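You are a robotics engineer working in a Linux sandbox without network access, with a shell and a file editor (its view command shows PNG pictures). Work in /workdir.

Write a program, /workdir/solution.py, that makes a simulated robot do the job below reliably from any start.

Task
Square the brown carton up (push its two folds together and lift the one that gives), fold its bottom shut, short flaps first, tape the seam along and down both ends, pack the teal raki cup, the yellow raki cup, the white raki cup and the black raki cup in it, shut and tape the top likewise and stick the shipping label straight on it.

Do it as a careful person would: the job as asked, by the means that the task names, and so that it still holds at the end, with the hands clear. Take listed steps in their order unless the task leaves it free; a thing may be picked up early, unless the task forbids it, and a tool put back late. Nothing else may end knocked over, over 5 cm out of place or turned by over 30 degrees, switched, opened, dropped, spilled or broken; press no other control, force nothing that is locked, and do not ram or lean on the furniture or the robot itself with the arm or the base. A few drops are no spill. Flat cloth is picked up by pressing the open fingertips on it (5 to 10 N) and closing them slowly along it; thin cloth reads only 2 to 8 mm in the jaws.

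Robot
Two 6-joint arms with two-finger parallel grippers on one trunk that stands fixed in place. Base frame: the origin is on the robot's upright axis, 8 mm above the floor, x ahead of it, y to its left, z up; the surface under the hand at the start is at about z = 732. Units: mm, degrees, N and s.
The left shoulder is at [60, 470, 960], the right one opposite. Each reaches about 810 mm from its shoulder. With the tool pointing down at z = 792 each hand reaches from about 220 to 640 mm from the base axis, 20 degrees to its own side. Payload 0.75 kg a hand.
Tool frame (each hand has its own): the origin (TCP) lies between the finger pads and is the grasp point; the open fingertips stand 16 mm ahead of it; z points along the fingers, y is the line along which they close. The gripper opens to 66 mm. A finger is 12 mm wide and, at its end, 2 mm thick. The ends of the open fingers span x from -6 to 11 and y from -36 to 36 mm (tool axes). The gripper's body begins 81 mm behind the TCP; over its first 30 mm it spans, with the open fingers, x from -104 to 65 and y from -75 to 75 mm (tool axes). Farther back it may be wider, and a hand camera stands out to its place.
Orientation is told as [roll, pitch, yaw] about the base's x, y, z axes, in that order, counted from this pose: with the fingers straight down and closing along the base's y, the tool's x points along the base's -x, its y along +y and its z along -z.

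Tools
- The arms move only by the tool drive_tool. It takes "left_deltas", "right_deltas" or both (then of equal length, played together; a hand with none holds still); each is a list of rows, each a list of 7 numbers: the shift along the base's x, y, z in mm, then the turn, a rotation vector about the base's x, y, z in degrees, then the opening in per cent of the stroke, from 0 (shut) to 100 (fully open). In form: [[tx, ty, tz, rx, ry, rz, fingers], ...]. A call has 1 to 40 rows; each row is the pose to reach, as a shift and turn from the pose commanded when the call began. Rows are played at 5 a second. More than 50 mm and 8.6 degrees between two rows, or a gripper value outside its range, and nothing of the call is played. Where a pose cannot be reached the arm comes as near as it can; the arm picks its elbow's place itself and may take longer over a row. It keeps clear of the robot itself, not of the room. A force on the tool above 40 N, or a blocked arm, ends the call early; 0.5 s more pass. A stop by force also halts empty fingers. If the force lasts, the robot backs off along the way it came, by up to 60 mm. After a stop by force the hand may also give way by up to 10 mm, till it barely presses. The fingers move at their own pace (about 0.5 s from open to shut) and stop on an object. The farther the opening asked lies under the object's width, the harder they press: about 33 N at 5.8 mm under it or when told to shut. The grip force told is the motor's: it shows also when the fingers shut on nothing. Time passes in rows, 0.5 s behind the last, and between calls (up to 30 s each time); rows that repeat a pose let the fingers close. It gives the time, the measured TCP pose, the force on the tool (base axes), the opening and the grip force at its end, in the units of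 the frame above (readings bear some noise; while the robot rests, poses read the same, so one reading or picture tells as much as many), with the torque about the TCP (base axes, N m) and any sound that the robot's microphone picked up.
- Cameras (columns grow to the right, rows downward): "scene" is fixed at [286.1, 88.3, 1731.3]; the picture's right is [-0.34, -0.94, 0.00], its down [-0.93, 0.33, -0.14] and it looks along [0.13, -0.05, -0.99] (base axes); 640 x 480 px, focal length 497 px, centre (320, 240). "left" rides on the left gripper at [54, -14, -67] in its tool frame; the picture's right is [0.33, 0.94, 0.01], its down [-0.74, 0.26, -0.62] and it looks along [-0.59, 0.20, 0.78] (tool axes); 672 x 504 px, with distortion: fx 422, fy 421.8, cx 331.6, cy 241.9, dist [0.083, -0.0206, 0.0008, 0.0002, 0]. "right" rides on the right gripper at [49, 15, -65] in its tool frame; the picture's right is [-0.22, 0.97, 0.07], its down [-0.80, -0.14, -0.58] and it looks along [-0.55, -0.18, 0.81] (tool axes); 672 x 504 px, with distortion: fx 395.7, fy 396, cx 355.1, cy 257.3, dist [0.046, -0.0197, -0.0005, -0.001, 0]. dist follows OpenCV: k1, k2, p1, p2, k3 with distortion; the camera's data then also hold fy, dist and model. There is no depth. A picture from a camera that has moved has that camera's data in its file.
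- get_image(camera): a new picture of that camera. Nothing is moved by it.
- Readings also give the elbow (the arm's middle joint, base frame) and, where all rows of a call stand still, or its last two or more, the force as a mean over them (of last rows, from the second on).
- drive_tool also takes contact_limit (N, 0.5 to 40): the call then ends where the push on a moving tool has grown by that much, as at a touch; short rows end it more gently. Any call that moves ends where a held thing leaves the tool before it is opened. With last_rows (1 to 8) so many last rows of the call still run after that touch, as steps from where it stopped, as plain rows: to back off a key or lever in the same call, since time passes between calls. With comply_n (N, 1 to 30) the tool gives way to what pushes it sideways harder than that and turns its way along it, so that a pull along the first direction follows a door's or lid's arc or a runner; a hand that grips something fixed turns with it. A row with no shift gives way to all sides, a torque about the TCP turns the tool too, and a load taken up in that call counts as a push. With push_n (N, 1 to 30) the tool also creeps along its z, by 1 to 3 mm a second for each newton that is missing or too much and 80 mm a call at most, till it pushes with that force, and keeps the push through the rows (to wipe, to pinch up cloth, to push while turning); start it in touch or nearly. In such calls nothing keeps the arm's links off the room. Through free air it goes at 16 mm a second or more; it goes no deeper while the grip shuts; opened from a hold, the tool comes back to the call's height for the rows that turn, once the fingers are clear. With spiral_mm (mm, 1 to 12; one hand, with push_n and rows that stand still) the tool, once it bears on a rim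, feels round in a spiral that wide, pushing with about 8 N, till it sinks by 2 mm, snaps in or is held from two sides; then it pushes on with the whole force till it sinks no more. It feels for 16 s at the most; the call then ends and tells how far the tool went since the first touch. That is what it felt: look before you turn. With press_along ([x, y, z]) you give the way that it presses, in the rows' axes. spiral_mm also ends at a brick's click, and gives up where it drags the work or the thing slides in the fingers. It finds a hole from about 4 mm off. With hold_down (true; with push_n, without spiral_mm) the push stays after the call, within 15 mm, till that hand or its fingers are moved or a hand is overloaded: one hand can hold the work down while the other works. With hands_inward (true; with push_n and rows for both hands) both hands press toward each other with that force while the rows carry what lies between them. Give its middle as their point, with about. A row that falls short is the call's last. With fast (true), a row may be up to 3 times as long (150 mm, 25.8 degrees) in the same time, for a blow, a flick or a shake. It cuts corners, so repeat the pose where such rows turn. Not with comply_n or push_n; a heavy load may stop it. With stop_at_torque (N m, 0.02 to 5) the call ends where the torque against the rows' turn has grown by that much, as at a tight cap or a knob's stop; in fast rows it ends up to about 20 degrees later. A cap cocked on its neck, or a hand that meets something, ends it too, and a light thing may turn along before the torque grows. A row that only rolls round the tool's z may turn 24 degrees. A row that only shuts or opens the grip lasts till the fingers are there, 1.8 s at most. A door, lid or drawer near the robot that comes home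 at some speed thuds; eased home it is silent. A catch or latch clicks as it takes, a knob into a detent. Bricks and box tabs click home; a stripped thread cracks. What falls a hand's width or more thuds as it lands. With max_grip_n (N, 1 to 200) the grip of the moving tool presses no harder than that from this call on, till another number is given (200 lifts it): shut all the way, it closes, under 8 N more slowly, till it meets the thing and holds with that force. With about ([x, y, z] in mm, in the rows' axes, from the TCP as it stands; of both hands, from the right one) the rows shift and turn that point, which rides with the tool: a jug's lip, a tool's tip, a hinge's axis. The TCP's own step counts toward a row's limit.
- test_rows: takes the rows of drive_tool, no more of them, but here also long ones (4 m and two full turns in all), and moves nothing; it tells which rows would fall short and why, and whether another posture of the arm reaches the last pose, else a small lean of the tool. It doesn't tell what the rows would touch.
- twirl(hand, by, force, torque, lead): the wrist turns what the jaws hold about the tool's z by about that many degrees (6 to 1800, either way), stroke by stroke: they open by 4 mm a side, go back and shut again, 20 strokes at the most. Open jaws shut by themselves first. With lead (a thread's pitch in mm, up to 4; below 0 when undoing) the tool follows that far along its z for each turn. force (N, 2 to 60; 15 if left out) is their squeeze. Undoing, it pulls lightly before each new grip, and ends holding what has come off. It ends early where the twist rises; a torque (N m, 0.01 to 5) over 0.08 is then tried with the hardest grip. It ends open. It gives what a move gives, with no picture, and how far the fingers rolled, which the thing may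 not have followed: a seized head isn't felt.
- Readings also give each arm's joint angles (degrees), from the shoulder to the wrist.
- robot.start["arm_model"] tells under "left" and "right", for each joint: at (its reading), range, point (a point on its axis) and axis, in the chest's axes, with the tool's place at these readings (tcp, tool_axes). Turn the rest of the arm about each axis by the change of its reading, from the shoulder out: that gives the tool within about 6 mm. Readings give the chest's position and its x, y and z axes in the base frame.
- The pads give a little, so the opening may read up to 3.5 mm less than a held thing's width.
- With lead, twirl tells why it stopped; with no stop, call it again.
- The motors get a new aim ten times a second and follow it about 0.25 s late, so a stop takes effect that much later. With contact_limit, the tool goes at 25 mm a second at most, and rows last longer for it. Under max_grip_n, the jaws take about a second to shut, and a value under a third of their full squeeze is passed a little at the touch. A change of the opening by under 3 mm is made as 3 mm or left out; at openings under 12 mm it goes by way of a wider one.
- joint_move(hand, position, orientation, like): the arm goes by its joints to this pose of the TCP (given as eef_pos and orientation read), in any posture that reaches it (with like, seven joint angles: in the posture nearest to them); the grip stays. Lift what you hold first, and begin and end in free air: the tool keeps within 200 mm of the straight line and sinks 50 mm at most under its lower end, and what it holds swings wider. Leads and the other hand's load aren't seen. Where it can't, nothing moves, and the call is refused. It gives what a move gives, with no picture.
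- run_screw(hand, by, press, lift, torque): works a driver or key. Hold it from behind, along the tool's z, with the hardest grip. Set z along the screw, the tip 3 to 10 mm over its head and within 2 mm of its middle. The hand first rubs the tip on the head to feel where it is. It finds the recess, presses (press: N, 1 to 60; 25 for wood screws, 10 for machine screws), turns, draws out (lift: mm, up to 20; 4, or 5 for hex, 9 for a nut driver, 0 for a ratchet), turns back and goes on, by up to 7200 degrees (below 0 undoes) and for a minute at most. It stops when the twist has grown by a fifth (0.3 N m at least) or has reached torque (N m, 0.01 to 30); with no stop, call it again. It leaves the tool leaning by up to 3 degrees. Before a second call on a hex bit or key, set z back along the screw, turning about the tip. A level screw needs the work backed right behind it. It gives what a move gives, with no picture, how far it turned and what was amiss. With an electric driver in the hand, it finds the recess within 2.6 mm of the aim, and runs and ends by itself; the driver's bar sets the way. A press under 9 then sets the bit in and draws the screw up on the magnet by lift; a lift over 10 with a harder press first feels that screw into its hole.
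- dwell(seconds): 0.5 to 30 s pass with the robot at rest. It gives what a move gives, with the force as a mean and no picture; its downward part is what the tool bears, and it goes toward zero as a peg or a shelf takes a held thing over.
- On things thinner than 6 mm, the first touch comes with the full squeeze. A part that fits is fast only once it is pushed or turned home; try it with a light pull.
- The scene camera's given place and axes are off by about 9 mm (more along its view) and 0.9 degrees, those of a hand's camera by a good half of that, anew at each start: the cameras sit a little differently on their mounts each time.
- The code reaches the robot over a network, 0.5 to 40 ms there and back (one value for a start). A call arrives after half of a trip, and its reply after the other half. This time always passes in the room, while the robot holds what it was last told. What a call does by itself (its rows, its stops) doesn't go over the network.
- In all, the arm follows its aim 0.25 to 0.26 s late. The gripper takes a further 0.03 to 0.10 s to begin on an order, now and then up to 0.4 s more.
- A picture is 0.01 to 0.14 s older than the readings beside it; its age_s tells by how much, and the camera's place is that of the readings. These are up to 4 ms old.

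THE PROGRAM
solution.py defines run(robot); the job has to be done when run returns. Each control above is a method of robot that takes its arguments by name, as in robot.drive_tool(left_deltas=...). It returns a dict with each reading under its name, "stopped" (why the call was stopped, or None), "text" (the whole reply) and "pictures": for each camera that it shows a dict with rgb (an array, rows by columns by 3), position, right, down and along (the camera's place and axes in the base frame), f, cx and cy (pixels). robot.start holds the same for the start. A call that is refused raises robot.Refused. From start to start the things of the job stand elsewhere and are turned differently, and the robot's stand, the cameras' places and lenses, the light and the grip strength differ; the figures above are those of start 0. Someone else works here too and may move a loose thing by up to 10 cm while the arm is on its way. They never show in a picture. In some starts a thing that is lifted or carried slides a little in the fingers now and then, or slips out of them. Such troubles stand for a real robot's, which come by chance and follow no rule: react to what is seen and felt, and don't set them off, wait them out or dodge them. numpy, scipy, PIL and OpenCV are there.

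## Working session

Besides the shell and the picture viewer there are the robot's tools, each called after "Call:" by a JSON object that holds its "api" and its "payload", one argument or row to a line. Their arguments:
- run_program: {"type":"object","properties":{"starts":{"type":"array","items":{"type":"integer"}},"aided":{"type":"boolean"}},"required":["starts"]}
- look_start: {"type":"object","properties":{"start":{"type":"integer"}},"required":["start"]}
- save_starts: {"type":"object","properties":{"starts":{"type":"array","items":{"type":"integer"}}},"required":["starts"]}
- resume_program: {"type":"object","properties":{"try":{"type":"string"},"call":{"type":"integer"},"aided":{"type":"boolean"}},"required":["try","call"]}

Start 0 reads:
clock: 0.0
left_eef_pos: [422.0, 262.8, 985.0]
left_orientation: [0.6, 1.1, -0.1]
left_ft_force: [0.3, 0.3, -0.7]
left_moment: [0.02, 0.0, -0.02]
left_width: 66.0
left_gripper_force: 0.1
left_joint angles: [29.8, 13.2, 0.0, 87.1, 0.0, 81.0, 29.7]
left_elbow: [170.1, 407.0, 1238.1]
right_eef_pos: [285.9, -31.9, 1035.6]
right_orientation: [-1.2, 0.6, 0.4]
right_ft_force: [-0.6, -0.5, -0.7]
right_moment: [0.0, 0.0, 0.02]
right_width: 66.0
right_gripper_force: 0.0
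right_joint angles: [62.7, 29.8, 0.0, 51.7, 0.1, 99.9, 62.3]
right_elbow: [152.0, -292.1, 1191.1]
chest position: [0.1, 0.0, 960.0]
chest axes: [[1.0, 0.0001, 0.0], [-0.0001, 1.0, 0.0], [0.0, 0.0, 1.0]]
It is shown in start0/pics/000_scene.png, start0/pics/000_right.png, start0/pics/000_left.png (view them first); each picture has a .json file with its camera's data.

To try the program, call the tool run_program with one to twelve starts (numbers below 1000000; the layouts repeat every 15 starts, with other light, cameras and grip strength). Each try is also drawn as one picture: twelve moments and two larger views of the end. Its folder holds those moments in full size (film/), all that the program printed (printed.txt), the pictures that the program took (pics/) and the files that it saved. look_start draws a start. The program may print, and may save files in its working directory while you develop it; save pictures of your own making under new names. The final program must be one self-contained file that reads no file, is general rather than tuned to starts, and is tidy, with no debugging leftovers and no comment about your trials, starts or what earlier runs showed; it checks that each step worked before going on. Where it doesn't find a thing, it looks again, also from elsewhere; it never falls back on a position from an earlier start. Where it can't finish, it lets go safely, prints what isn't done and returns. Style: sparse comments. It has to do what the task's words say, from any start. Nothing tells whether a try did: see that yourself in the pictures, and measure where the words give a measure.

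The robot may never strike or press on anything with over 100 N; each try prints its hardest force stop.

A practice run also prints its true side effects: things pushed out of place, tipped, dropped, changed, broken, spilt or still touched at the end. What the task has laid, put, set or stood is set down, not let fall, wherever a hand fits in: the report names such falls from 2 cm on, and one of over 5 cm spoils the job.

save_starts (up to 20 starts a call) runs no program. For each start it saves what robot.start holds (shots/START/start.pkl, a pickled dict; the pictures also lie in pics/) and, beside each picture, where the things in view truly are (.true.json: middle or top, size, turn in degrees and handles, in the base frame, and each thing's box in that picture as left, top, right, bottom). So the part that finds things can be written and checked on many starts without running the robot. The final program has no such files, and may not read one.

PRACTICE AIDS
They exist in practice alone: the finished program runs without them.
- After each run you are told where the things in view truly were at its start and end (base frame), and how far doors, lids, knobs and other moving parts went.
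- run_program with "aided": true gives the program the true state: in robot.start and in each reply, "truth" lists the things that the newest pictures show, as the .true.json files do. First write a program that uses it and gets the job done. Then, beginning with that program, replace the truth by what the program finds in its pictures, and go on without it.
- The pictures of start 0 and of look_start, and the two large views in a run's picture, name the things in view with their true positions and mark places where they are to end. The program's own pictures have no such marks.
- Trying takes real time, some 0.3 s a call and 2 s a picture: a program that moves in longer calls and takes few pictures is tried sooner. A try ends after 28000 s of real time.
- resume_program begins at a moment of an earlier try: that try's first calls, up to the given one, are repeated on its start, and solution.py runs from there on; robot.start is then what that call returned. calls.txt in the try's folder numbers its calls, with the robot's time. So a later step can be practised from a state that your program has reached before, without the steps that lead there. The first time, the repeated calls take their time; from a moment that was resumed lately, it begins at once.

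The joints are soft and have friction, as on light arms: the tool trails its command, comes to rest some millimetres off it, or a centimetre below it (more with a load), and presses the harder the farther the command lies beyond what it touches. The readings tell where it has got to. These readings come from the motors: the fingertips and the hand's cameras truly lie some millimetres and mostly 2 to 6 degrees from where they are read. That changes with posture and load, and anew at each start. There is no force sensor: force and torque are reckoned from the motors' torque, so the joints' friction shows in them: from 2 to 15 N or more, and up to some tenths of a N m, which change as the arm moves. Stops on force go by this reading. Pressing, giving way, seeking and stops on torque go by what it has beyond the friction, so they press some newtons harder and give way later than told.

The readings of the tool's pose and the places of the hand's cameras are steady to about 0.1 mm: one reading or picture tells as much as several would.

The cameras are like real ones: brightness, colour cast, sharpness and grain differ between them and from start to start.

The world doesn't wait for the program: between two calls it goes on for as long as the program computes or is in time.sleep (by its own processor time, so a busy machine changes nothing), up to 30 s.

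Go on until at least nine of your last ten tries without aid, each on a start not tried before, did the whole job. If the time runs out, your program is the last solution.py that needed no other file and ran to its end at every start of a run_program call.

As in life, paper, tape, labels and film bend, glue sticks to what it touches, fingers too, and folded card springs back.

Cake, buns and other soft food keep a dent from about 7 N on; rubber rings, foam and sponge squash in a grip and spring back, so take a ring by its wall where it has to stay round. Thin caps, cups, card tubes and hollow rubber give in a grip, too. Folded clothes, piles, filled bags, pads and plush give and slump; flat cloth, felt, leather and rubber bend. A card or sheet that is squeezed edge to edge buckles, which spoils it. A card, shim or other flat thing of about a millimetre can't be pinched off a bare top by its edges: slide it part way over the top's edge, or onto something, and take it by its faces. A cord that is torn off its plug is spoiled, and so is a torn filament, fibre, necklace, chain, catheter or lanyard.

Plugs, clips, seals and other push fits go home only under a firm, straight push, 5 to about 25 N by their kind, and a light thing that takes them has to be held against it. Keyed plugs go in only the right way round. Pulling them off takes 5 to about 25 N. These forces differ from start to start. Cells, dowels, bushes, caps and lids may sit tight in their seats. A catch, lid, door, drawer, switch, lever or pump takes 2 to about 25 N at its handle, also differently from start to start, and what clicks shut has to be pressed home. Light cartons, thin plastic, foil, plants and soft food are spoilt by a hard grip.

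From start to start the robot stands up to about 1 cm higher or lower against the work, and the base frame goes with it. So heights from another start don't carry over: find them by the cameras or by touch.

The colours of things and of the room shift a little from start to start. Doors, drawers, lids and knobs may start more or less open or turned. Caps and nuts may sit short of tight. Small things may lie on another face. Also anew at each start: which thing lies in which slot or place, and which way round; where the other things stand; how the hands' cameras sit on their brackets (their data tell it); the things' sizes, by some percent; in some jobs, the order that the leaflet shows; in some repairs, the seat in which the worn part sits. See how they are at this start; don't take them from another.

```bash
cd /workdir; ls -laR . | head -50; cat start0/pics/*.json; nproc; free -g; python3 -c "import cv2, scipy, numpy; print(cv2.__version__, scipy.__version__, numpy.__version__)"; python3 --version
```

```text
.:
total 16
drwxr-xr-x  4 agent agent 4096 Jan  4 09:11 .
drwxr-xr-x 22 root  root  4096 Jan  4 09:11 ..
drwxr-xr-x  2 agent agent 4096 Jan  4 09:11 pics
drwxr-xr-x  3 agent agent 4096 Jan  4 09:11 start0

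./pics:
total 8
drwxr-xr-x 2 agent agent 4096 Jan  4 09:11 .
drwxr-xr-x 4 agent agent 4096 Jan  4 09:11 ..

./start0:
total 12
drwxr-xr-x 3 agent agent 4096 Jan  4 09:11 .
drwxr-xr-x 4 agent agent 4096 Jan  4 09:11 ..
drwxr-xr-x 2 agent agent 4096 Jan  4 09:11 pics

./start0/pics:
total 1292
drwxr-xr-x 2 agent agent   4096 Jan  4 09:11 .
drwxr-xr-x 3 agent agent   4096 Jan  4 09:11 ..
-rw-r--r-- 1 agent agent    271 Jan  1  1970 000_left.json
-rw-r--r-- 1 agent agent 429035 Jan  1  1970 000_left.png
-rw-r--r-- 1 agent agent    275 Jan  1  1970 000_right.json
-rw-r--r-- 1 agent agent 439291 Jan  1  1970 000_right.png
-rw-r--r-- 1 agent agent    196 Jan  1  1970 000_scene.json
-rw-r--r-- 1 agent agent 429819 Jan  1  1970 000_scene.png
{"position": [369.8, 247.6, 1053.3], "right": [-0.3291, 0.9442, 0.0081], "down": [0.7513, 0.2566, 0.608], "along": [0.572, 0.2062, -0.7939], "f": 422.0, "cx": 331.6, "cy": 241.9, "fy": 421.8, "dist": [0.083, -0.0206, 0.0008, 0.0002, 0], "model": "radial", "age_s": 0.111}{"position": [237.9, -16.3, 1099.6], "right": [0.2086, 0.9739, -0.0892], "down": [0.8106, -0.1211, 0.573], "along": [0.5473, -0.1919, -0.8147], "f": 395.7, "cx": 355.1, "cy": 257.3, "fy": 396.0, "dist": [0.046, -0.0197, -0.0005, -0.001, 0], "model": "radial", "age_s": 0.123}{"position": [286.1, 88.3, 1731.3], "right": [-0.3369, -0.9415, 0.0], "down": [-0.9329, 0.3338, -0.1351], "along": [0.1272, -0.0455, -0.9908], "f": 496.7, "cx": 320.0, "cy": 240.0, "age_s": 0.113}2
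               total        used        free      shared  buff/cache   available
Mem:               3           0           3           0           0           3
Swap:              0           0           0
4.12.0 1.16.1 2.3.5
Python 3.13.15
```

View /workdir/start0/pics/000_scene.png

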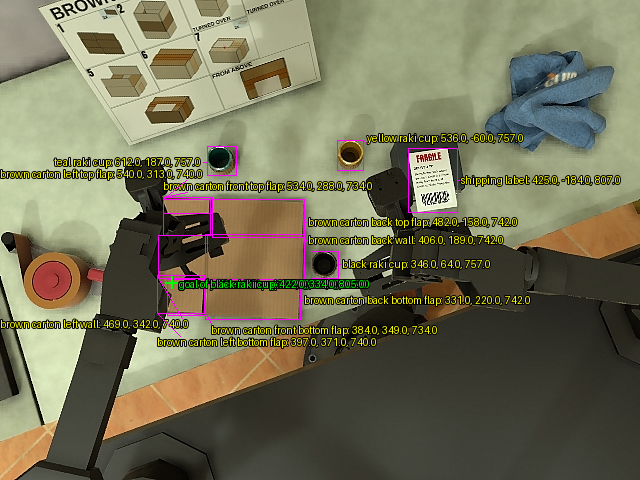

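View /workdir/start0/pics/000_right.png

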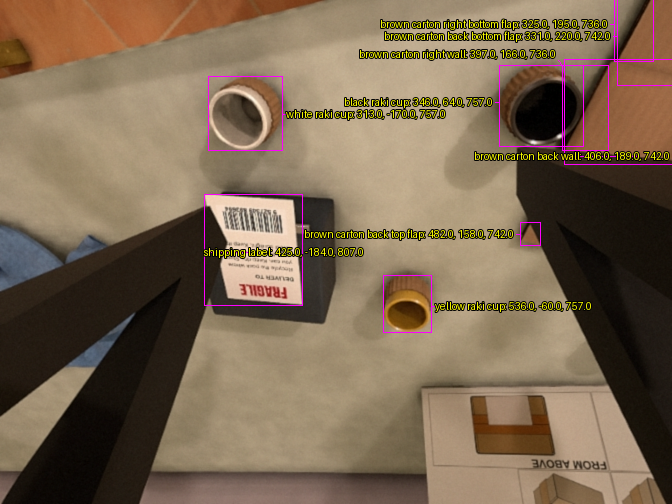

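View /workdir/start0/pics/000_left.png

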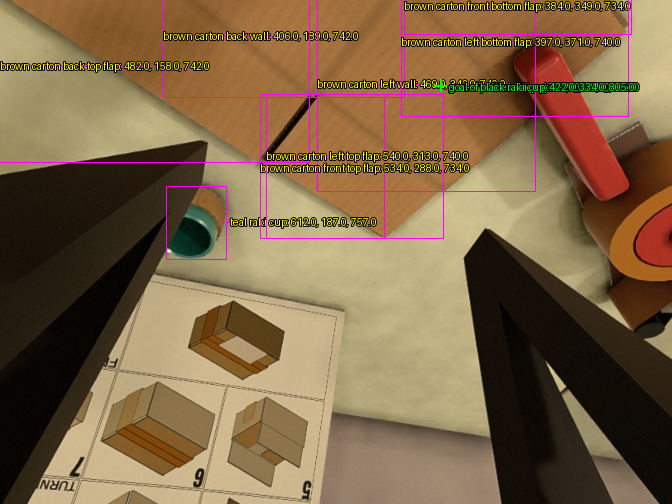

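Call:
{"api": "save_starts", "payload": {
  "starts": [0,1,2,3,4,5,6,7,8,9,10,11,12,13,14]
}}

```text
shots/0: start.pkl, pics/000_scene.true.json, pics/000_right.true.json, pics/000_left.true.json
shots/1: start.pkl, pics/000_scene.true.json, pics/000_right.true.json, pics/000_left.true.json
shots/2: start.pkl, pics/000_scene.true.json, pics/000_right.true.json, pics/000_left.true.json
shots/3: start.pkl, pics/000_scene.true.json, pics/000_right.true.json, pics/000_left.true.json
shots/4: start.pkl, pics/000_scene.true.json, pics/000_right.true.json, pics/000_left.true.json
shots/5: start.pkl, pics/000_scene.true.json, pics/000_right.true.json, pics/000_left.true.json
shots/6: start.pkl, pics/000_scene.true.json, pics/000_right.true.json, pics/000_left.true.json
shots/7: start.pkl, pics/000_scene.true.json, pics/000_right.true.json, pics/000_left.true.json
shots/8: start.pkl, pics/000_scene.true.json, pics/000_right.true.json, pics/000_left.true.json
shots/9: start.pkl, pics/000_scene.true.json, pics/000_right.true.json, pics/000_left.true.json
shots/10: start.pkl, pics/000_scene.true.json, pics/000_right.true.json, pics/000_left.true.json
shots/11: start.pkl, pics/000_scene.true.json, pics/000_right.true.json, pics/000_left.true.json
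shots/12: start.pkl, pics/000_scene.true.json, pics/000_right.true.json, pics/000_left.true.json
shots/13: start.pkl, pics/000_scene.true.json, pics/000_right.true.json, pics/000_left.true.json
shots/14: start.pkl, pics/000_scene.true.json, pics/000_right.true.json, pics/000_left.true.json
```

Call:
{"api": "look_start", "payload": {
  "start": 0
}}

```text
clock: 0.0
left_eef_pos: [422.0, 262.8, 985.0]
left_orientation: [0.6, 1.1, -0.1]
left_ft_force: [0.3, 0.3, -0.7]
left_moment: [0.02, 0.0, -0.02]
left_width: 66.0
left_gripper_force: 0.1
left_joint angles: [29.8, 13.2, 0.0, 87.1, 0.0, 81.0, 29.7]
left_elbow: [170.1, 407.0, 1238.1]
right_eef_pos: [285.9, -31.9, 1035.6]
right_orientation: [-1.2, 0.6, 0.4]
right_ft_force: [-0.6, -0.5, -0.7]
right_moment: [0.0, 0.0, 0.02]
right_width: 66.0
right_gripper_force: 0.0
right_joint angles: [62.7, 29.8, 0.0, 51.7, 0.1, 99.9, 62.3]
right_elbow: [152.0, -292.1, 1191.1]
chest position: [0.1, 0.0, 960.0]
chest axes: [[1.0, 0.0001, 0.0], [-0.0001, 1.0, 0.0], [0.0, 0.0, 1.0]]
pictures: runs/002_start0/pics/000_scene.png, runs/002_start0/pics/000_right.png, runs/002_start0/pics/000_left.png
```

```bash
cd /workdir; ls -R shots/0 runs; python3 -m json.tool shots/0/pics/000_scene.true.json | tr -d ' \n' | sed 's/},{/\n/g'; echo; python3 -c "
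import pickle
d=pickle.load(open('shots/0/start.pkl','rb'))
for k,v in d.items():
    if k=='pictures':
        for c,p in v.items(): print(c,{a:(b if a!='rgb' else b.shape) for a,b in p.items()})
    else: print(k,':',v)
"
```

```text
runs:
002_start0

runs/002_start0:
pics

runs/002_start0/pics:
000_left.json
000_left.png
000_right.json
000_right.png
000_scene.json
000_scene.png

shots/0:
pics
start.pkl

shots/0/pics:
000_left.json
000_left.png
000_left.true.json
000_right.json
000_right.png
000_right.true.json
000_scene.json
000_scene.png
000_scene.true.json
{"time_s":0.0,"things":[{"name":"tealrakicup","centre":[612.0,187.0,757.0],"size":[48.0,46.0,50.0],"yaw":126.0,"tilt":0,"foot_top_z":[732.0,782.0],"box":[207,146,236,175]
"name":"browncartoninside","top":[422.0,334.0,805.0],"size":[178.0,128.0],"yaw":-112.0
"name":"yellowrakicup","centre":[536.0,-60.0,757.0],"size":[48.0,46.0,50.0],"yaw":58.0,"tilt":0,"foot_top_z":[732.0,782.0],"box":[337,140,363,170]
"name":"whiterakicup","centre":[313.0,-170.0,757.0],"size":[48.0,46.0,50.0],"yaw":67.0,"tilt":0,"foot_top_z":[732.0,782.0]
"name":"blackrakicup","centre":[346.0,64.0,757.0],"size":[48.0,46.0,50.0],"yaw":167.0,"tilt":0,"foot_top_z":[732.0,782.0],"box":[311,251,338,278]
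"name":"shippinglabel","centre":[425.0,-184.0,807.0],"size":[76.0,114.0,0.0],"yaw":-102.0,"tilt":0,"foot_top_z":[806.0,808.0],"box":[408,148,457,212]
"name":"browncartonbackwall","centre":[406.0,189.0,742.0],"moves":"turns","axis":[-0.93,0.38,0.0],"pivot":[371.0,101.0,740.0],"now":178.0,"shut_open":[90.0,0.0],"box":[205,234,304,284]
"name":"browncartonbackbottomflap","centre":[331.0,220.0,742.0],"handles":[[294.0,202.0,742.0]],"moves":"turns","axis":[-0.38,-0.93,0.0],"pivot":[364.0,206.0,742.0],"now":0.0,"shut_open":[90.0,0.0],"box":[205,279,300,319]
"name":"browncartonleftwall","centre":[469.0,342.0,740.0],"moves":"turns","axis":[-0.93,0.38,0.0],"pivot":[442.0,277.0,741.0],"now":2.0,"shut_open":[90.0,0.0],"box":[158,235,207,278]
"name":"browncartonrightwall","centre":[397.0,166.0,736.0],"moves":"turns","axis":[-0.93,0.38,0.0],"pivot":[423.0,231.0,735.0],"now":2.0,"shut_open":[90.0,0.0]
"name":"browncartonbacktopflap","centre":[482.0,158.0,742.0],"handles":[[507.0,148.0,742.0]],"moves":"turns","axis":[0.38,0.93,0.0],"pivot":[449.0,172.0,742.0],"now":0.0,"shut_open":[90.0,0.0],"box":[212,199,304,237]
"name":"browncartonfrontbottomflap","centre":[384.0,349.0,734.0],"handles":[[370.0,388.0,734.0]],"moves":"turns","axis":[0.38,0.93,0.0],"pivot":[417.0,336.0,734.0],"now":0.0,"shut_open":[90.0,0.0],"box":[167,279,207,315]
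"name":"browncartonleftbottomflap","centre":[397.0,371.0,740.0],"handles":[[363.0,361.0,741.0]],"moves":"turns","axis":[-0.38,-0.93,0.03],"pivot":[430.0,358.0,740.0],"now":0.0,"shut_open":[90.0,0.0],"box":[157,275,204,313]
"name":"browncartonrightbottomflap","centre":[325.0,195.0,736.0],"handles":[[308.0,226.0,735.0]],"moves":"turns","axis":[0.38,0.93,-0.03],"pivot":[358.0,182.0,736.0],"now":-0.0,"shut_open":[90.0,0.0]
"name":"browncartonfronttopflap","centre":[534.0,288.0,734.0],"handles":[[560.0,278.0,734.0]],"moves":"turns","axis":[-0.38,-0.93,0.0],"pivot":[501.0,301.0,734.0],"now":0.0,"shut_open":[90.0,0.0],"box":[163,197,212,213]
"name":"browncartonlefttopflap","centre":[540.0,313.0,740.0],"handles":[[566.0,302.0,740.0]],"moves":"turns","axis":[0.38,0.93,-0.03],"pivot":[507.0,326.0,740.0],"now":0.0,"shut_open":[90.0,0.0],"box":[163,199,210,235]}]}
stopped : None
text : clock: 0.0
left_eef_pos: [422.0, 262.8, 985.0]
left_orientation: [0.6, 1.1, -0.1]
left_ft_force: [0.3, 0.3, -0.7]
left_moment: [0.02, 0.0, -0.02]
left_width: 66.0
left_gripper_force: 0.1
left_joint angles: [29.8, 13.2, 0.0, 87.1, 0.0, 81.0, 29.7]
left_elbow: [170.1, 407.0, 1238.1]
right_eef_pos: [285.9, -31.9, 1035.6]
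right_orientation: [-1.2, 0.6, 0.4]
right_ft_force: [-0.6, -0.5, -0.7]
right_moment: [0.0, 0.0, 0.02]
right_width: 66.0
right_gripper_force: 0.0
right_joint angles: [62.7, 29.8, 0.0, 51.7, 0.1, 99.9, 62.3]
right_elbow: [152.0, -292.1, 1191.1]
chest position: [0.1, 0.0, 960.0]
chest axes: [[1.0, 0.0001, 0.0], [-0.0001, 1.0, 0.0], [0.0, 0.0, 1.0]]
clock : 0.0
left_eef_pos : [422.0, 262.8, 985.0]
left_orientation : [0.6, 1.1, -0.1]
left_ft_force : [0.3, 0.3, -0.7]
left_moment : [0.02, 0.0, -0.02]
left_width : 66.0
left_gripper_force : 0.1
left_joint angles : [29.8, 13.2, 0.0, 87.1, 0.0, 81.0, 29.7]
left_elbow : [170.1, 407.0, 1238.1]
right_eef_pos : [285.9, -31.9, 1035.6]
right_orientation : [-1.2, 0.6, 0.4]
right_ft_force : [-0.6, -0.5, -0.7]
right_moment : [0.0, 0.0, 0.02]
right_width : 66.0
right_gripper_force : 0.0
right_joint angles : [62.7, 29.8, 0.0, 51.7, 0.1, 99.9, 62.3]
right_elbow : [152.0, -292.1, 1191.1]
chest position : [0.1, 0.0, 960.0]
chest axes : [[1.0, 0.0001, 0.0], [-0.0001, 1.0, 0.0], [0.0, 0.0, 1.0]]
scene {'position': array([ 286.1,   88.3, 1731.3]), 'right': array([-0.3369, -0.9415,  0.    ]), 'down': array([-0.9329,  0.3338, -0.1351]), 'along': array([ 0.1272, -0.0455, -0.9908]), 'f': 496.7, 'cx': 320.0, 'cy': 240.0, 'age_s': 0.113, 'rgb': (480, 640, 3)}
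right {'position': array([ 237.9,  -16.3, 1099.6]), 'right': array([ 0.2086,  0.9739, -0.0892]), 'down': array([ 0.8106, -0.1211,  0.573 ]), 'along': array([ 0.5473, -0.1919, -0.8147]), 'f': 395.7, 'cx': 355.1, 'cy': 257.3, 'fy': 396.0, 'dist': array([ 0.046 , -0.0197, -0.0005, -0.001 ,  0.    ]), 'model': 'radial', 'age_s': 0.123, 'rgb': (504, 672, 3)}
left {'position': array([ 369.8,  247.6, 1053.3]), 'right': array([-0.3291,  0.9442,  0.0081]), 'down': array([0.7513, 0.2566, 0.608 ]), 'along': array([ 0.572 ,  0.2062, -0.7939]), 'f': 422.0, 'cx': 331.6, 'cy': 241.9, 'fy': 421.8, 'dist': array([ 0.083 , -0.0206,  0.0008,  0.0002,  0.    ]), 'model': 'radial', 'age_s': 0.111, 'rgb': (504, 672, 3)}
arm_model : {'left': {'at': [29.8, 13.22, 0.01, 87.13, 0.03, 81.0, 29.68], 'range': [[-175.0, 175.0], [-104.0, 70.0], [0.0, 0.0], [2.0, 178.0], [-175.0, 175.0], [-105.0, 126.0], [-175.0, 175.0]], 'point': [[60.0, 470.0, -48.0], [60.0, 470.0, 0.0], [60.0, 470.0, 0.0], [169.8, 407.1, 278.4], [340.6, 309.3, 242.5], [425.9, 260.5, 224.6], [423.8, 261.6, 119.9]], 'axis': [[0.0, 0.0, -1.0], [0.4969, 0.8678, 0.0], [0.0, 0.0, 0.0], [0.4969, 0.8678, 0.0], [-0.8537, 0.4888, 0.1795], [0.4968, 0.8678, -0.0006], [0.0207, -0.0112, 0.9997]], 'slides': [False, False, False, False, False, False, False], 'tcp': [421.9, 262.7, 24.9], 'tool_axes': [[-0.9998, 0.0011, 0.0199], [0.0013, 0.9999, 0.0112], [-0.0199, 0.0112, -0.9997]]}, 'right': {'at': [62.7, 29.79, 0.0, 51.69, 0.07, 99.87, 62.26], 'range': [[-175.0, 175.0], [-104.0, 70.0], [0.0, 0.0], [2.0, 178.0], [-175.0, 175.0], [-105.0, 126.0], [-175.0, 175.0]], 'point': [[60.0, -470.0, -48.1], [60.0, -470.0, 0.0], [60.0, -470.0, 0.0], [152.1, -291.6, 230.8], [242.8, -115.8, 260.4], [288.1, -28.0, 275.2], [286.9, -30.1, 170.5]], 'axis': [[0.0, 0.0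, 1.0], [-0.8886, 0.4586, 0.0], [0.0, 0.0, 0.0], [-0.8886, 0.4586, 0.0], [0.4536, 0.8788, 0.1481], [-0.8887, 0.4585, 0.0012], [-0.0119, -0.0205, -0.9997]], 'slides': [False, False, False, False, False, False, False], 'tcp': [285.8, -32.1, 75.5], 'tool_axes': [[-0.9999, -0.007, 0.0112], [-0.0073, 0.9998, -0.0204], [-0.0111, -0.0205, -0.9997]]}}
```

View /workdir/shots/0/pics/000_scene.png

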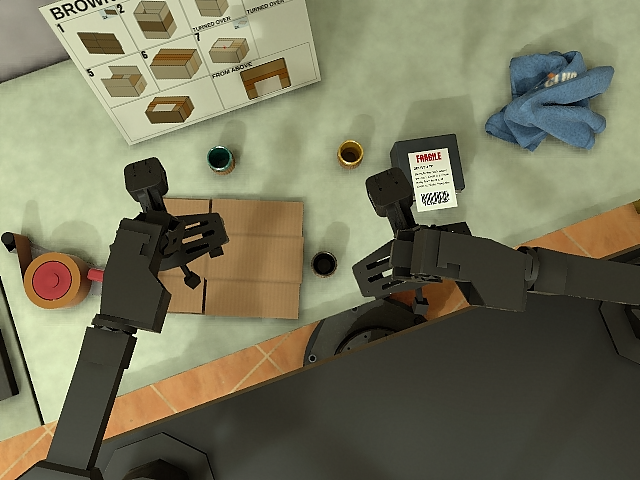

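```bash
cd /workdir; mkdir -p dev view; cat > dev/mont.py <<'E'
import sys, cv2, numpy as np
def mont(files, out, cols=3, scale=1.0, labels=None):
    ims=[]
    for i,f in enumerate(files):
        im=cv2.imread(f) if isinstance(f,str) else f
        im=cv2.resize(im,None,fx=scale,fy=scale,interpolation=cv2.INTER_AREA if scale<1 else cv2.INTER_CUBIC)
        lab=labels[i] if labels else (f.split('/')[-1] if isinstance(f,str) else str(i))
        cv2.putText(im,lab,(4,im.shape[0]-6),0,0.5,(0,0,0),3);cv2.putText(im,lab,(4,im.shape[0]-6),0,0.5,(0,255,255),1)
        ims.append(im)
    h=max(i.shape[0] for i in ims); w=max(i.shape[1] for i in ims)
    rows=(len(ims)+cols-1)//cols
    M=np.zeros((rows*h,cols*w,3),np.uint8)
    for k,im in enumerate(ims):
        r,c=divmod(k,cols); M[r*h:r*h+im.shape[0],c*w:c*w+im.shape[1]]=im
    cv2.imwrite(out,M)
if __name__=='__main__':
    mont(sys.argv[4:],sys.argv[1],int(sys.argv[2]),float(sys.argv[3]))
E
python3 -c "
import sys; sys.path.insert(0,'dev')
from mont import mont
mont([f'shots/{i}/pics/000_scene.png' for i in range(1,7)],'view/a.png',3,1.0,[str(i) for i in range(1,7)])
mont([f'shots/{i}/pics/000_scene.png' for i in range(7,15)],'view/b.png',3,1.0,[str(i) for i in range(7,15)])
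"
python3 -c "
import json
for s in range(15):
    T={}
    for c in ['scene','left','right']:
        for t in json.load(open(f'shots/{s}/pics/000_{c}.true.json'))['things']: T[t['name']]=t
    print(s)
    for n,t in T.items():
        if 'flap' in n or ('wall' in n): continue
        print('   ',n,{k:v for k,v in t.items() if k not in('name','box')})
" | head -130
```

```text
0
    teal raki cup {'centre': [612.0, 187.0, 757.0], 'size': [48.0, 46.0, 50.0], 'yaw': 126.0, 'tilt': 0, 'foot_top_z': [732.0, 782.0]}
    brown carton inside {'top': [422.0, 334.0, 805.0], 'size': [178.0, 128.0], 'yaw': -112.0}
    yellow raki cup {'centre': [536.0, -60.0, 757.0], 'size': [48.0, 46.0, 50.0], 'yaw': 58.0, 'tilt': 0, 'foot_top_z': [732.0, 782.0]}
    white raki cup {'centre': [313.0, -170.0, 757.0], 'size': [48.0, 46.0, 50.0], 'yaw': 67.0, 'tilt': 0, 'foot_top_z': [732.0, 782.0]}
    black raki cup {'centre': [346.0, 64.0, 757.0], 'size': [48.0, 46.0, 50.0], 'yaw': 167.0, 'tilt': 0, 'foot_top_z': [732.0, 782.0]}
    shipping label {'centre': [425.0, -184.0, 807.0], 'size': [76.0, 114.0, 0.0], 'yaw': -102.0, 'tilt': 0, 'foot_top_z': [806.0, 808.0]}
1
    teal raki cup {'centre': [432.0, -163.0, 759.0], 'size': [47.0, 44.0, 49.0], 'yaw': 63.0, 'tilt': 0, 'foot_top_z': [734.0, 783.0]}
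    brown carton inside {'top': [460.0, 289.0, 808.0], 'size': [178.0, 128.0], 'yaw': -108.0}
    yellow raki cup {'centre': [378.0, 8.0, 759.0], 'size': [47.0, 44.0, 49.0], 'yaw': -8.0, 'tilt': 0, 'foot_top_z': [734.0, 783.0]}
    white raki cup {'centre': [311.0, -171.0, 759.0], 'size': [47.0, 44.0, 49.0], 'yaw': 150.0, 'tilt': 0, 'foot_top_z': [734.0, 783.0]}
    black raki cup {'centre': [465.0, -69.0, 759.0], 'size': [47.0, 44.0, 49.0], 'yaw': 8.0, 'tilt': 0, 'foot_top_z': [734.0, 783.0]}
    shipping label {'centre': [581.0, -146.0, 809.0], 'size': [76.0, 114.0, 0.0], 'yaw': -113.0, 'tilt': 0, 'foot_top_z': [809.0, 810.0]}
    label feeder {'centre': [605.0, -157.0, 772.0], 'size': [120.0, 118.0, 75.0], 'yaw': -113.0, 'tilt': 0, 'foot_top_z': [734.0, 809.0]}
2
    teal raki cup {'centre': [293.0, -21.0, 759.0], 'size': [49.0, 46.0, 51.0], 'yaw': 92.0, 'tilt': 0, 'foot_top_z': [734.0, 784.0]}
    brown carton inside {'top': [313.0, 206.0, 807.0], 'size': [178.0, 128.0], 'yaw': -17.0}
    yellow raki cup {'centre': [289.0, 56.0, 759.0], 'size': [49.0, 46.0, 51.0], 'yaw': -7.0, 'tilt': 0, 'foot_top_z': [734.0, 784.0]}
    white raki cup {'centre': [538.0, -15.0, 759.0], 'size': [49.0, 46.0, 51.0], 'yaw': -163.0, 'tilt': 0, 'foot_top_z': [734.0, 784.0]}
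    black raki cup {'centre': [279.0, -201.0, 759.0], 'size': [49.0, 46.0, 51.0], 'yaw': -142.0, 'tilt': 0, 'foot_top_z': [734.0, 784.0]}
    shipping label {'centre': [467.0, -158.0, 809.0], 'size': [76.0, 114.0, 0.0], 'yaw': -69.0, 'tilt': 0, 'foot_top_z': [808.0, 809.0]}
    blue t-shirt {'centre': [401.0, -504.0, 760.0], 'corners': [[275.0, -531.0, 739.0], [400.0, -638.0, 763.0], [517.0, -476.0, 737.0], [396.0, -355.0, 742.0]], 'top_z': 814.0, 'own_corners': [[345.0, -524.0, 739.0], [373.0, -479.0, 735.0], [408.0, -538.0, 735.0], [408.0, -359.0, 741.0]], 'lies_open': 0.2, 'neck': [443.0, -469.0, 735.0]}
    folded orange t-shirt {'centre': [327.0, -891.0, 744.0], 'size': [215.0, 244.0, 21.0], 'yaw': -95.0, 'tilt': 0, 'foot_top_z': [732.0, 756.0]}
3
    teal raki cup {'centre': [430.0, -141.0, 765.0], 'size': [49.0, 46.0, 51.0], 'yaw': 25.0, 'tilt': 0, 'foot_top_z': [740.0, 791.0]}
    brown carton inside {'top': [432.0, 160.0, 813.0], 'size': [178.0, 128.0], 'yaw': -95.0}
    yellow raki cup {'centre': [452.0, -264.0, 765.0], 'size': [49.0, 46.0, 51.0], 'yaw': 112.0, 'tilt': 0, 'foot_top_z': [740.0, 791.0]}
    white raki cup {'centre': [488.0, -180.0, 765.0], 'size': [49.0, 46.0, 51.0], 'yaw': 62.0, 'tilt': 0, 'foot_top_z': [740.0, 791.0]}
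    black raki cup {'centre': [478.0, -359.0, 765.0], 'size': [49.0, 46.0, 51.0], 'yaw': 111.0, 'tilt': 0, 'foot_top_z': [740.0, 791.0]}
    shipping label {'centre': [593.0, -312.0, 815.0], 'size': [76.0, 114.0, 0.0], 'yaw': -50.0, 'tilt': 0, 'foot_top_z': [814.0, 815.0]}
    label feeder {'centre': [613.0, -295.0, 777.0], 'size': [120.0, 118.0, 75.0], 'yaw': -50.0, 'tilt': 0, 'foot_top_z': [740.0, 815.0]}
4
    brown carton {'centre': [362.0, 152.0, 734.0], 'size': [190.0, 91.0, 4.0], 'yaw': -87.0, 'tilt': 0, 'foot_top_z': [732.0, 735.0]}
    teal raki cup {'centre': [313.0, -239.0, 757.0], 'size': [49.0, 46.0, 51.0], 'yaw': 135.0, 'tilt': 0, 'foot_top_z': [732.0, 783.0]}
    brown carton inside {'top': [322.0, 150.0, 805.0], 'size': [178.0, 128.0], 'yaw': -87.0}
    yellow raki cup {'centre': [393.0, -349.0, 757.0], 'size': [49.0, 46.0, 51.0], 'yaw': -101.0, 'tilt': 0, 'foot_top_z': [732.0, 783.0]}
    white raki cup {'centre': [561.0, -103.0, 757.0], 'size': [49.0, 46.0, 51.0], 'yaw': 135.0, 'tilt': 0, 'foot_top_z': [732.0, 783.0]}
    black raki cup {'centre': [435.0, -173.0, 757.0], 'size': [49.0, 46.0, 51.0], 'yaw': -135.0, 'tilt': 0, 'foot_top_z': [732.0, 783.0]}
    shipping label {'centre': [575.0, -321.0, 807.0], 'size': [76.0, 114.0, 0.0], 'yaw': -57.0, 'tilt': 0, 'foot_top_z': [806.0, 808.0]}
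5
    teal raki cup {'centre': [298.0, -161.0, 764.0], 'size': [48.0, 46.0, 50.0], 'yaw': 113.0, 'tilt': 0, 'foot_top_z': [738.0, 789.0]}
    brown carton inside {'top': [340.0, -22.0, 812.0], 'size': [178.0, 128.0], 'yaw': 21.0}
    yellow raki cup {'centre': [400.0, -148.0, 764.0], 'size': [48.0, 46.0, 50.0], 'yaw': -28.0, 'tilt': 0, 'foot_top_z': [738.0, 789.0]}
    white raki cup {'centre': [349.0, -213.0, 764.0], 'size': [48.0, 46.0, 50.0], 'yaw': 1.0, 'tilt': 0, 'foot_top_z': [738.0, 789.0]}
    black raki cup {'centre': [569.0, -76.0, 764.0], 'size': [48.0, 46.0, 50.0], 'yaw': 83.0, 'tilt': 0, 'foot_top_z': [738.0, 789.0]}
    shipping label {'centre': [517.0, -218.0, 814.0], 'size': [76.0, 114.0, 0.0], 'yaw': -75.0, 'tilt': 0, 'foot_top_z': [813.0, 814.0]}
    label feeder {'centre': [542.0, -211.0, 776.0], 'size': [120.0, 118.0, 75.0], 'yaw': -75.0, 'tilt': 0, 'foot_top_z': [738.0, 813.0]}
    blue t-shirt {'centre': [499.0, -577.0, 765.0], 'corners': [[378.0, -621.0, 744.0], [517.0, -709.0, 768.0], [610.0, -532.0, 741.0], [473.0, -430.0, 746.0]], 'top_z': 819.0, 'own_corners': [[446.0, -605.0, 744.0], [467.0, -556.0, 740.0], [511.0, -610.0, 739.0], [485.0, -432.0, 745.0]], 'lies_open': 0.2, 'neck': [535.0, -536.0, 740.0]}
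6
    brown carton {'centre': [390.0, 214.0, 749.0], 'size': [190.0, 91.0, 4.0], 'yaw': -59.0, 'tilt': 0, 'foot_top_z': [747.0, 751.0]}
    teal raki cup {'centre': [431.0, -74.0, 773.0], 'size': [50.0, 47.0, 52.0], 'yaw': -154.0, 'tilt': 0, 'foot_top_z': [747.0, 799.0]}
    brown carton inside {'top': [356.0, 194.0, 821.0], 'size': [178.0, 128.0], 'yaw': -59.0}
    yellow raki cup {'centre': [589.0, -26.0, 773.0], 'size': [50.0, 47.0, 52.0], 'yaw': -177.0, 'tilt': 0, 'foot_top_z': [747.0, 799.0]}
    white raki cup {'centre': [358.0, -27.0, 773.0], 'size': [50.0, 47.0, 52.0], 'yaw': 64.0, 'tilt': 0, 'foot_top_z': [747.0, 799.0]}
    black raki cup {'centre': [519.0, -14.0, 773.0], 'size': [50.0, 47.0, 52.0], 'yaw': 145.0, 'tilt': 0, 'foot_top_z': [747.0, 799.0]}
    shipping label {'centre': [560.0, -167.0, 823.0], 'size': [76.0, 114.0, 0.0], 'yaw': -120.0, 'tilt': 0, 'foot_top_z': [822.0, 823.0]}
    label feeder {'centre': [583.0, -180.0, 785.0], 'size': [120.0, 118.0, 75.0], 'yaw': -120.0, 'tilt': 0, 'foot_top_z': [747.0, 822.0]}
7
    brown carton {'centre': [472.0, 71.0, 751.0], 'size': [190.0, 91.0, 4.0], 'yaw': -90.0, 'tilt': 0, 'foot_top_z': [750.0, 753.0]}
    teal raki cup {'centre': [374.0, -305.0, 774.0], 'size': [47.0, 45.0, 49.0], 'yaw': -58.0, 'tilt': 0, 'foot_top_z': [750.0, 799.0]}
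    brown carton inside {'top': [432.0, 71.0, 823.0], 'size': [178.0, 128.0], 'yaw': -90.0}
    yellow raki cup {'centre': [446.0, -394.0, 774.0], 'size': [47.0, 45.0, 49.0], 'yaw': 70.0, 'tilt': 0, 'foot_top_z': [750.0, 799.0]}
    white raki cup {'centre': [393.0, -216.0, 774.0], 'size': [47.0, 45.0, 49.0], 'yaw': 126.0, 'tilt': 0, 'foot_top_z': [750.0, 799.0]}
    black raki cup {'centre': [278.0, -176.0, 774.0], 'size': [47.0, 45.0, 49.0], 'yaw': 14.0, 'tilt': 0, 'foot_top_z': [750.0, 799.0]}
    shipping label {'centre': [570.0, -307.0, 825.0], 'size': [76.0, 114.0, 0.0], 'yaw': -116.0, 'tilt': 0, 'foot_top_z': [824.0, 826.0]}
    label feeder {'centre': [594.0, -319.0, 787.0], 'size': [120.0, 118.0, 75.0], 'yaw': -116.0, 'tilt': 0, 'foot_top_z': [750.0, 825.0]}
8
    teal raki cup {'centre': [452.0, -6.0, 772.0], 'size': [50.0, 47.0, 52.0], 'yaw': 129.0, 'tilt': 0, 'foot_top_z': [746.0, 798.0]}
    brown carton inside {'top': [460.0, 280.0, 819.0], 'size': [178.0, 128.0], 'yaw': -110.0}
    yellow raki cup {'centre': [489.0, -66.0, 772.0], 'size': [50.0, 47.0, 52.0], 'yaw': 131.0, 'tilt': 0, 'foot_top_z': [746.0, 798.0]}
    white raki cup {'centre': [411.0, -99.0, 772.0], 'size': [50.0, 47.0, 52.0], 'yaw': 158.0, 'tilt': 0, 'foot_top_z': [746.0, 798.0]}
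    black raki cup {'centre': [325.0, -15.0, 772.0], 'size': [50.0, 47.0, 52.0], 'yaw': -65.0, 'tilt': 0, 'foot_top_z': [746.0, 798.0]}
    shipping label {'centre': [525.0, -204.0, 821.0], 'size': [76.0, 114.0, 0.0], 'yaw': -90.0, 'tilt': 0, 'foot_top_z': [820.0, 822.0]}
    label feeder {'centre': [551.0, -205.0, 783.0], 'size': [120.0, 118.0, 75.0], 'yaw': -90.0, 'tilt': 0, 'foot_top_z': [746.0, 821.0]}
9
    brown carton {'centre': [360.0, 185.0, 736.0], 'size': [190.0, 91.0, 4.0], 'yaw': -86.0, 'tilt': 0, 'foot_top_z': [734.0, 738.0]}
    teal raki cup {'centre': [441.0, -218.0, 759.0], 'size': [48.0, 45.0, 50.0], 'yaw': -174.0, 'tilt': 0, 'foot_top_z': [734.0, 784.0]}
    brown carton inside {'top': [321.0, 182.0, 808.0], 'size': [178.0, 128.0], 'yaw': -86.0}
    yellow raki cup {'centre': [533.0, -28.0, 759.0], 'size': [48.0, 45.0, 50.0], 'yaw': -179.0, 'tilt': 0, 'foot_top_z': [734.0, 784.0]}
    white raki cup {'centre': [356.0, -90.0, 759.0], 'size': [48.0, 45.0, 50.0], 'yaw': -73.0, 'tilt': 0, 'foot_top_z': [734.0, 784.0]}
    black raki cup {'centre': [349.0, -220.0, 759.0], 'size': [48.0, 45.0, 50.0], 'yaw': -17.0, 'tilt': 0, 'foot_top_z': [734.0, 784.0]}
    shipping label {'centre': [546.0, -266.0, 809.0], 'size': [76.0, 114.0, 0.0], 'yaw': -91.0, 'tilt': 0, 'foot_top_z': [809.0, 810.0]}
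10
    brown carton {'centre': [445.0, 216.0, 736.0], 'size': [190.0, 91.0, 4.0], 'yaw': -46.0, 'tilt': 0, 'foot_top_z': [734.0, 738.0]}
    teal raki cup {'centre': [511.0, -132.0, 759.0], 'size': [47.0, 45.0, 49.0], 'yaw': 174.0, 'tilt': 0, 'foot_top_z': [734.0, 783.0]}
    brown carton inside {'top': [416.0, 189.0, 808.0], 'size': [178.0, 128.0], 'yaw': -46.0}
    yellow raki cup {'centre': [383.0, -344.0, 759.0], 'size': [47.0, 45.0, 49.0], 'yaw': 33.0, 'tilt': 0, 'foot_top_z': [734.0, 783.0]}
    white raki cup {'centre': [429.0, -16.0, 759.0], 'size': [47.0, 45.0, 49.0], 'yaw': -61.0, 'tilt': 0, 'foot_top_z': [734.0, 783.0]}
    black raki cup {'centre': [330.0, -137.0, 759.0], 'size': [47.0, 45.0, 49.0], 'yaw': 114.0, 'tilt': 0, 'foot_top_z': [734.0, 783.0]}
    shipping label {'centre': [552.0, -290.0, 810.0], 'size': [76.0, 114.0, 0.0], 'yaw': -76.0, 'tilt': 0, 'foot_top_z': [809.0, 810.0]}
    label feeder {'centre': [578.0, -284.0, 772.0], 'size': [120.0, 118.0, 75.0], 'yaw': -76.0, 'tilt': 0, 'foot_top_z': [734.0, 809.0]}
11
    brown carton {'centre': [459.0, 250.0, 747.0], 'size': [190.0, 91.0, 4.0], 'yaw': -61.0, 'tilt': 0, 'foot_top_z': [745.0, 748.0]}
    teal raki cup {'centre': [561.0, -29.0, 770.0], 'size': [48.0, 46.0, 50.0], 'yaw': -171.0, 'tilt': 0, 'foot_top_z': [745.0, 795.0]}
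    brown carton inside {'top': [424.0, 231.0, 818.0], 'size': [178.0, 128.0], 'yaw': -61.0}
    yellow raki cup {'centre': [312.0, 23.0, 770.0], 'size': [48.0, 46.0, 50.0], 'yaw': -32.0, 'tilt': 0, 'foot_top_z': [745.0, 795.0]}
    white raki cup {'centre': [291.0, -247.0, 770.0], 'size': [48.0, 46.0, 50.0], 'yaw': -114.0, 'tilt': 0, 'foot_top_z': [745.0, 795.0]}
    black raki cup {'centre': [327.0, -100.0, 770.0], 'size': [48.0, 46.0, 50.0], 'yaw': -91.0, 'tilt': 0, 'foot_top_z': [745.0, 795.0]}
    shipping label {'centre': [521.0, -149.0, 820.0], 'size': [76.0, 114.0, 0.0], 'yaw': -108.0, 'tilt': 0, 'foot_top_z': [819.0, 821.0]}
    label feeder {'centre': [546.0, -158.0, 782.0], 'size': [120.0, 118.0, 75.0], 'yaw': -108.0, 'tilt': 0, 'foot_top_z': [745.0, 820.0]}
12
    teal raki cup {'centre': [409.0, -262.0, 759.0], 'size': [47.0, 44.0, 49.0], 'yaw': -95.0, 'tilt': 0, 'foot_top_z': [734.0, 783.0]}
    brown carton inside {'top': [466.0, 252.0, 808.0], 'size': [178.0, 128.0], 'yaw': -114.0}
    yellow raki cup {'centre': [411.0, -135.0, 759.0], 'size': [47.0, 44.0, 49.0], 'yaw': 41.0, 'tilt': 0, 'foot_top_z': [734.0, 783.0]}
    white raki cup {'centre': [419.0, -71.0, 759.0], 'size': [47.0, 44.0, 49.0], 'yaw': 65.0, 'tilt': 0, 'foot_top_z': [734.0, 783.0]}
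    black raki cup {'centre': [302.0, -256.0, 759.0], 'size': [47.0, 44.0, 49.0], 'yaw': -63.0, 'tilt': 0, 'foot_top_z': [734.0, 783.0]}
    shipping label {'centre': [578.0, -192.0, 809.0], 'size': [76.0, 114.0, 0.0], 'yaw': -95.0, 'tilt': 0, 'foot_top_z': [809.0, 810.0]}
    label feeder {'centre': [604.0, -195.0, 772.0], 'size': [120.0, 118.0, 75.0], 'yaw': -95.0, 'tilt': 0, 'foot_top_z': [734.0, 809.0]}
13
    brown carton {'centre': [475.0, 282.0, 746.0], 'size': [190.0, 91.0, 4.0], 'yaw': -79.0, 'tilt': 0, 'foot_top_z': [744.0, 748.0]}
    teal raki cup {'centre': [433.0, -301.0, 770.0], 'size': [49.0, 47.0, 51.0], 'yaw': 134.0, 'tilt': 0, 'foot_top_z': [744.0, 796.0]}
    brown carton inside {'top': [437.0, 274.0, 818.0], 'size': [178.0, 128.0], 'yaw': -79.0}
    yellow raki cup {'centre': [517.0, 2.0, 770.0], 'size': [49.0, 47.0, 51.0], 'yaw': -104.0, 'tilt': 0, 'foot_top_z': [744.0, 796.0]}
    white raki cup {'centre': [355.0, -33.0, 770.0], 'size': [49.0, 47.0, 51.0], 'yaw': -45.0, 'tilt': 0, 'foot_top_z': [744.0, 796.0]}
    black raki cup {'centre': [342.0, 139.0, 770.0], 'size': [49.0, 47.0, 51.0], 'yaw': 177.0, 'tilt': 0, 'foot_top_z': [744.0, 796.0]}
    shipping label {'centre': [603.0, -181.0, 820.0], 'size': [76.0, 114.0, 0.0], 'yaw': -103.0, 'tilt': 0, 'foot_top_z': [819.0, 820.0]}
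    blue t-shirt {'centre': [554.0, -578.0, 771.0], 'corners': [[431.0, -614.0, 750.0], [564.0, -711.0, 774.0], [668.0, -541.0, 747.0], [538.0, -429.0, 752.0]], 'top_z': 825.0, 'own_corners': [[500.0, -602.0, 750.0], [525.0, -555.0, 746.0], [564.0, -611.0, 745.0], [550.0, -432.0, 751.0]], 'lies_open': 0.2, 'neck': [593.0, -539.0, 746.0]}
14
    teal raki cup {'centre': [333.0, -138.0, 768.0], 'size': [47.0, 45.0, 50.0], 'yaw': -117.0, 'tilt': 0, 'foot_top_z': [743.0, 793.0]}
    brown carton inside {'top': [418.0, 145.0, 817.0], 'size': [178.0, 128.0], 'yaw': -109.0}
    yellow raki cup {'centre': [431.0, -168.0, 768.0], 'size': [47.0, 45.0, 50.0], 'yaw': -6.0, 'tilt': 0, 'foot_top_z': [743.0, 793.0]}
    white raki cup {'centre': [345.0, -245.0, 768.0], 'size': [47.0, 45.0, 50.0], 'yaw': 53.0, 'tilt': 0, 'foot_top_z': [743.0, 793.0]}
    black raki cup {'centre': [589.0, -82.0, 768.0], 'size': [47.0, 45.0, 50.0], 'yaw': -60.0, 'tilt': 0, 'foot_top_z': [743.0, 793.0]}
    shipping label {'centre': [579.0, -266.0, 818.0], 'size': [76.0, 114.0, 0.0], 'yaw': -86.0, 'tilt': 0, 'foot_top_z': [818.0, 819.0]}
    label feeder {'centre': [604.0, -264.0, 781.0], 'size': [120.0, 118.0, 75.0], 'yaw': -86.0, 'tilt': 0, 'foot_top_z': [743.0, 818.0]}
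```

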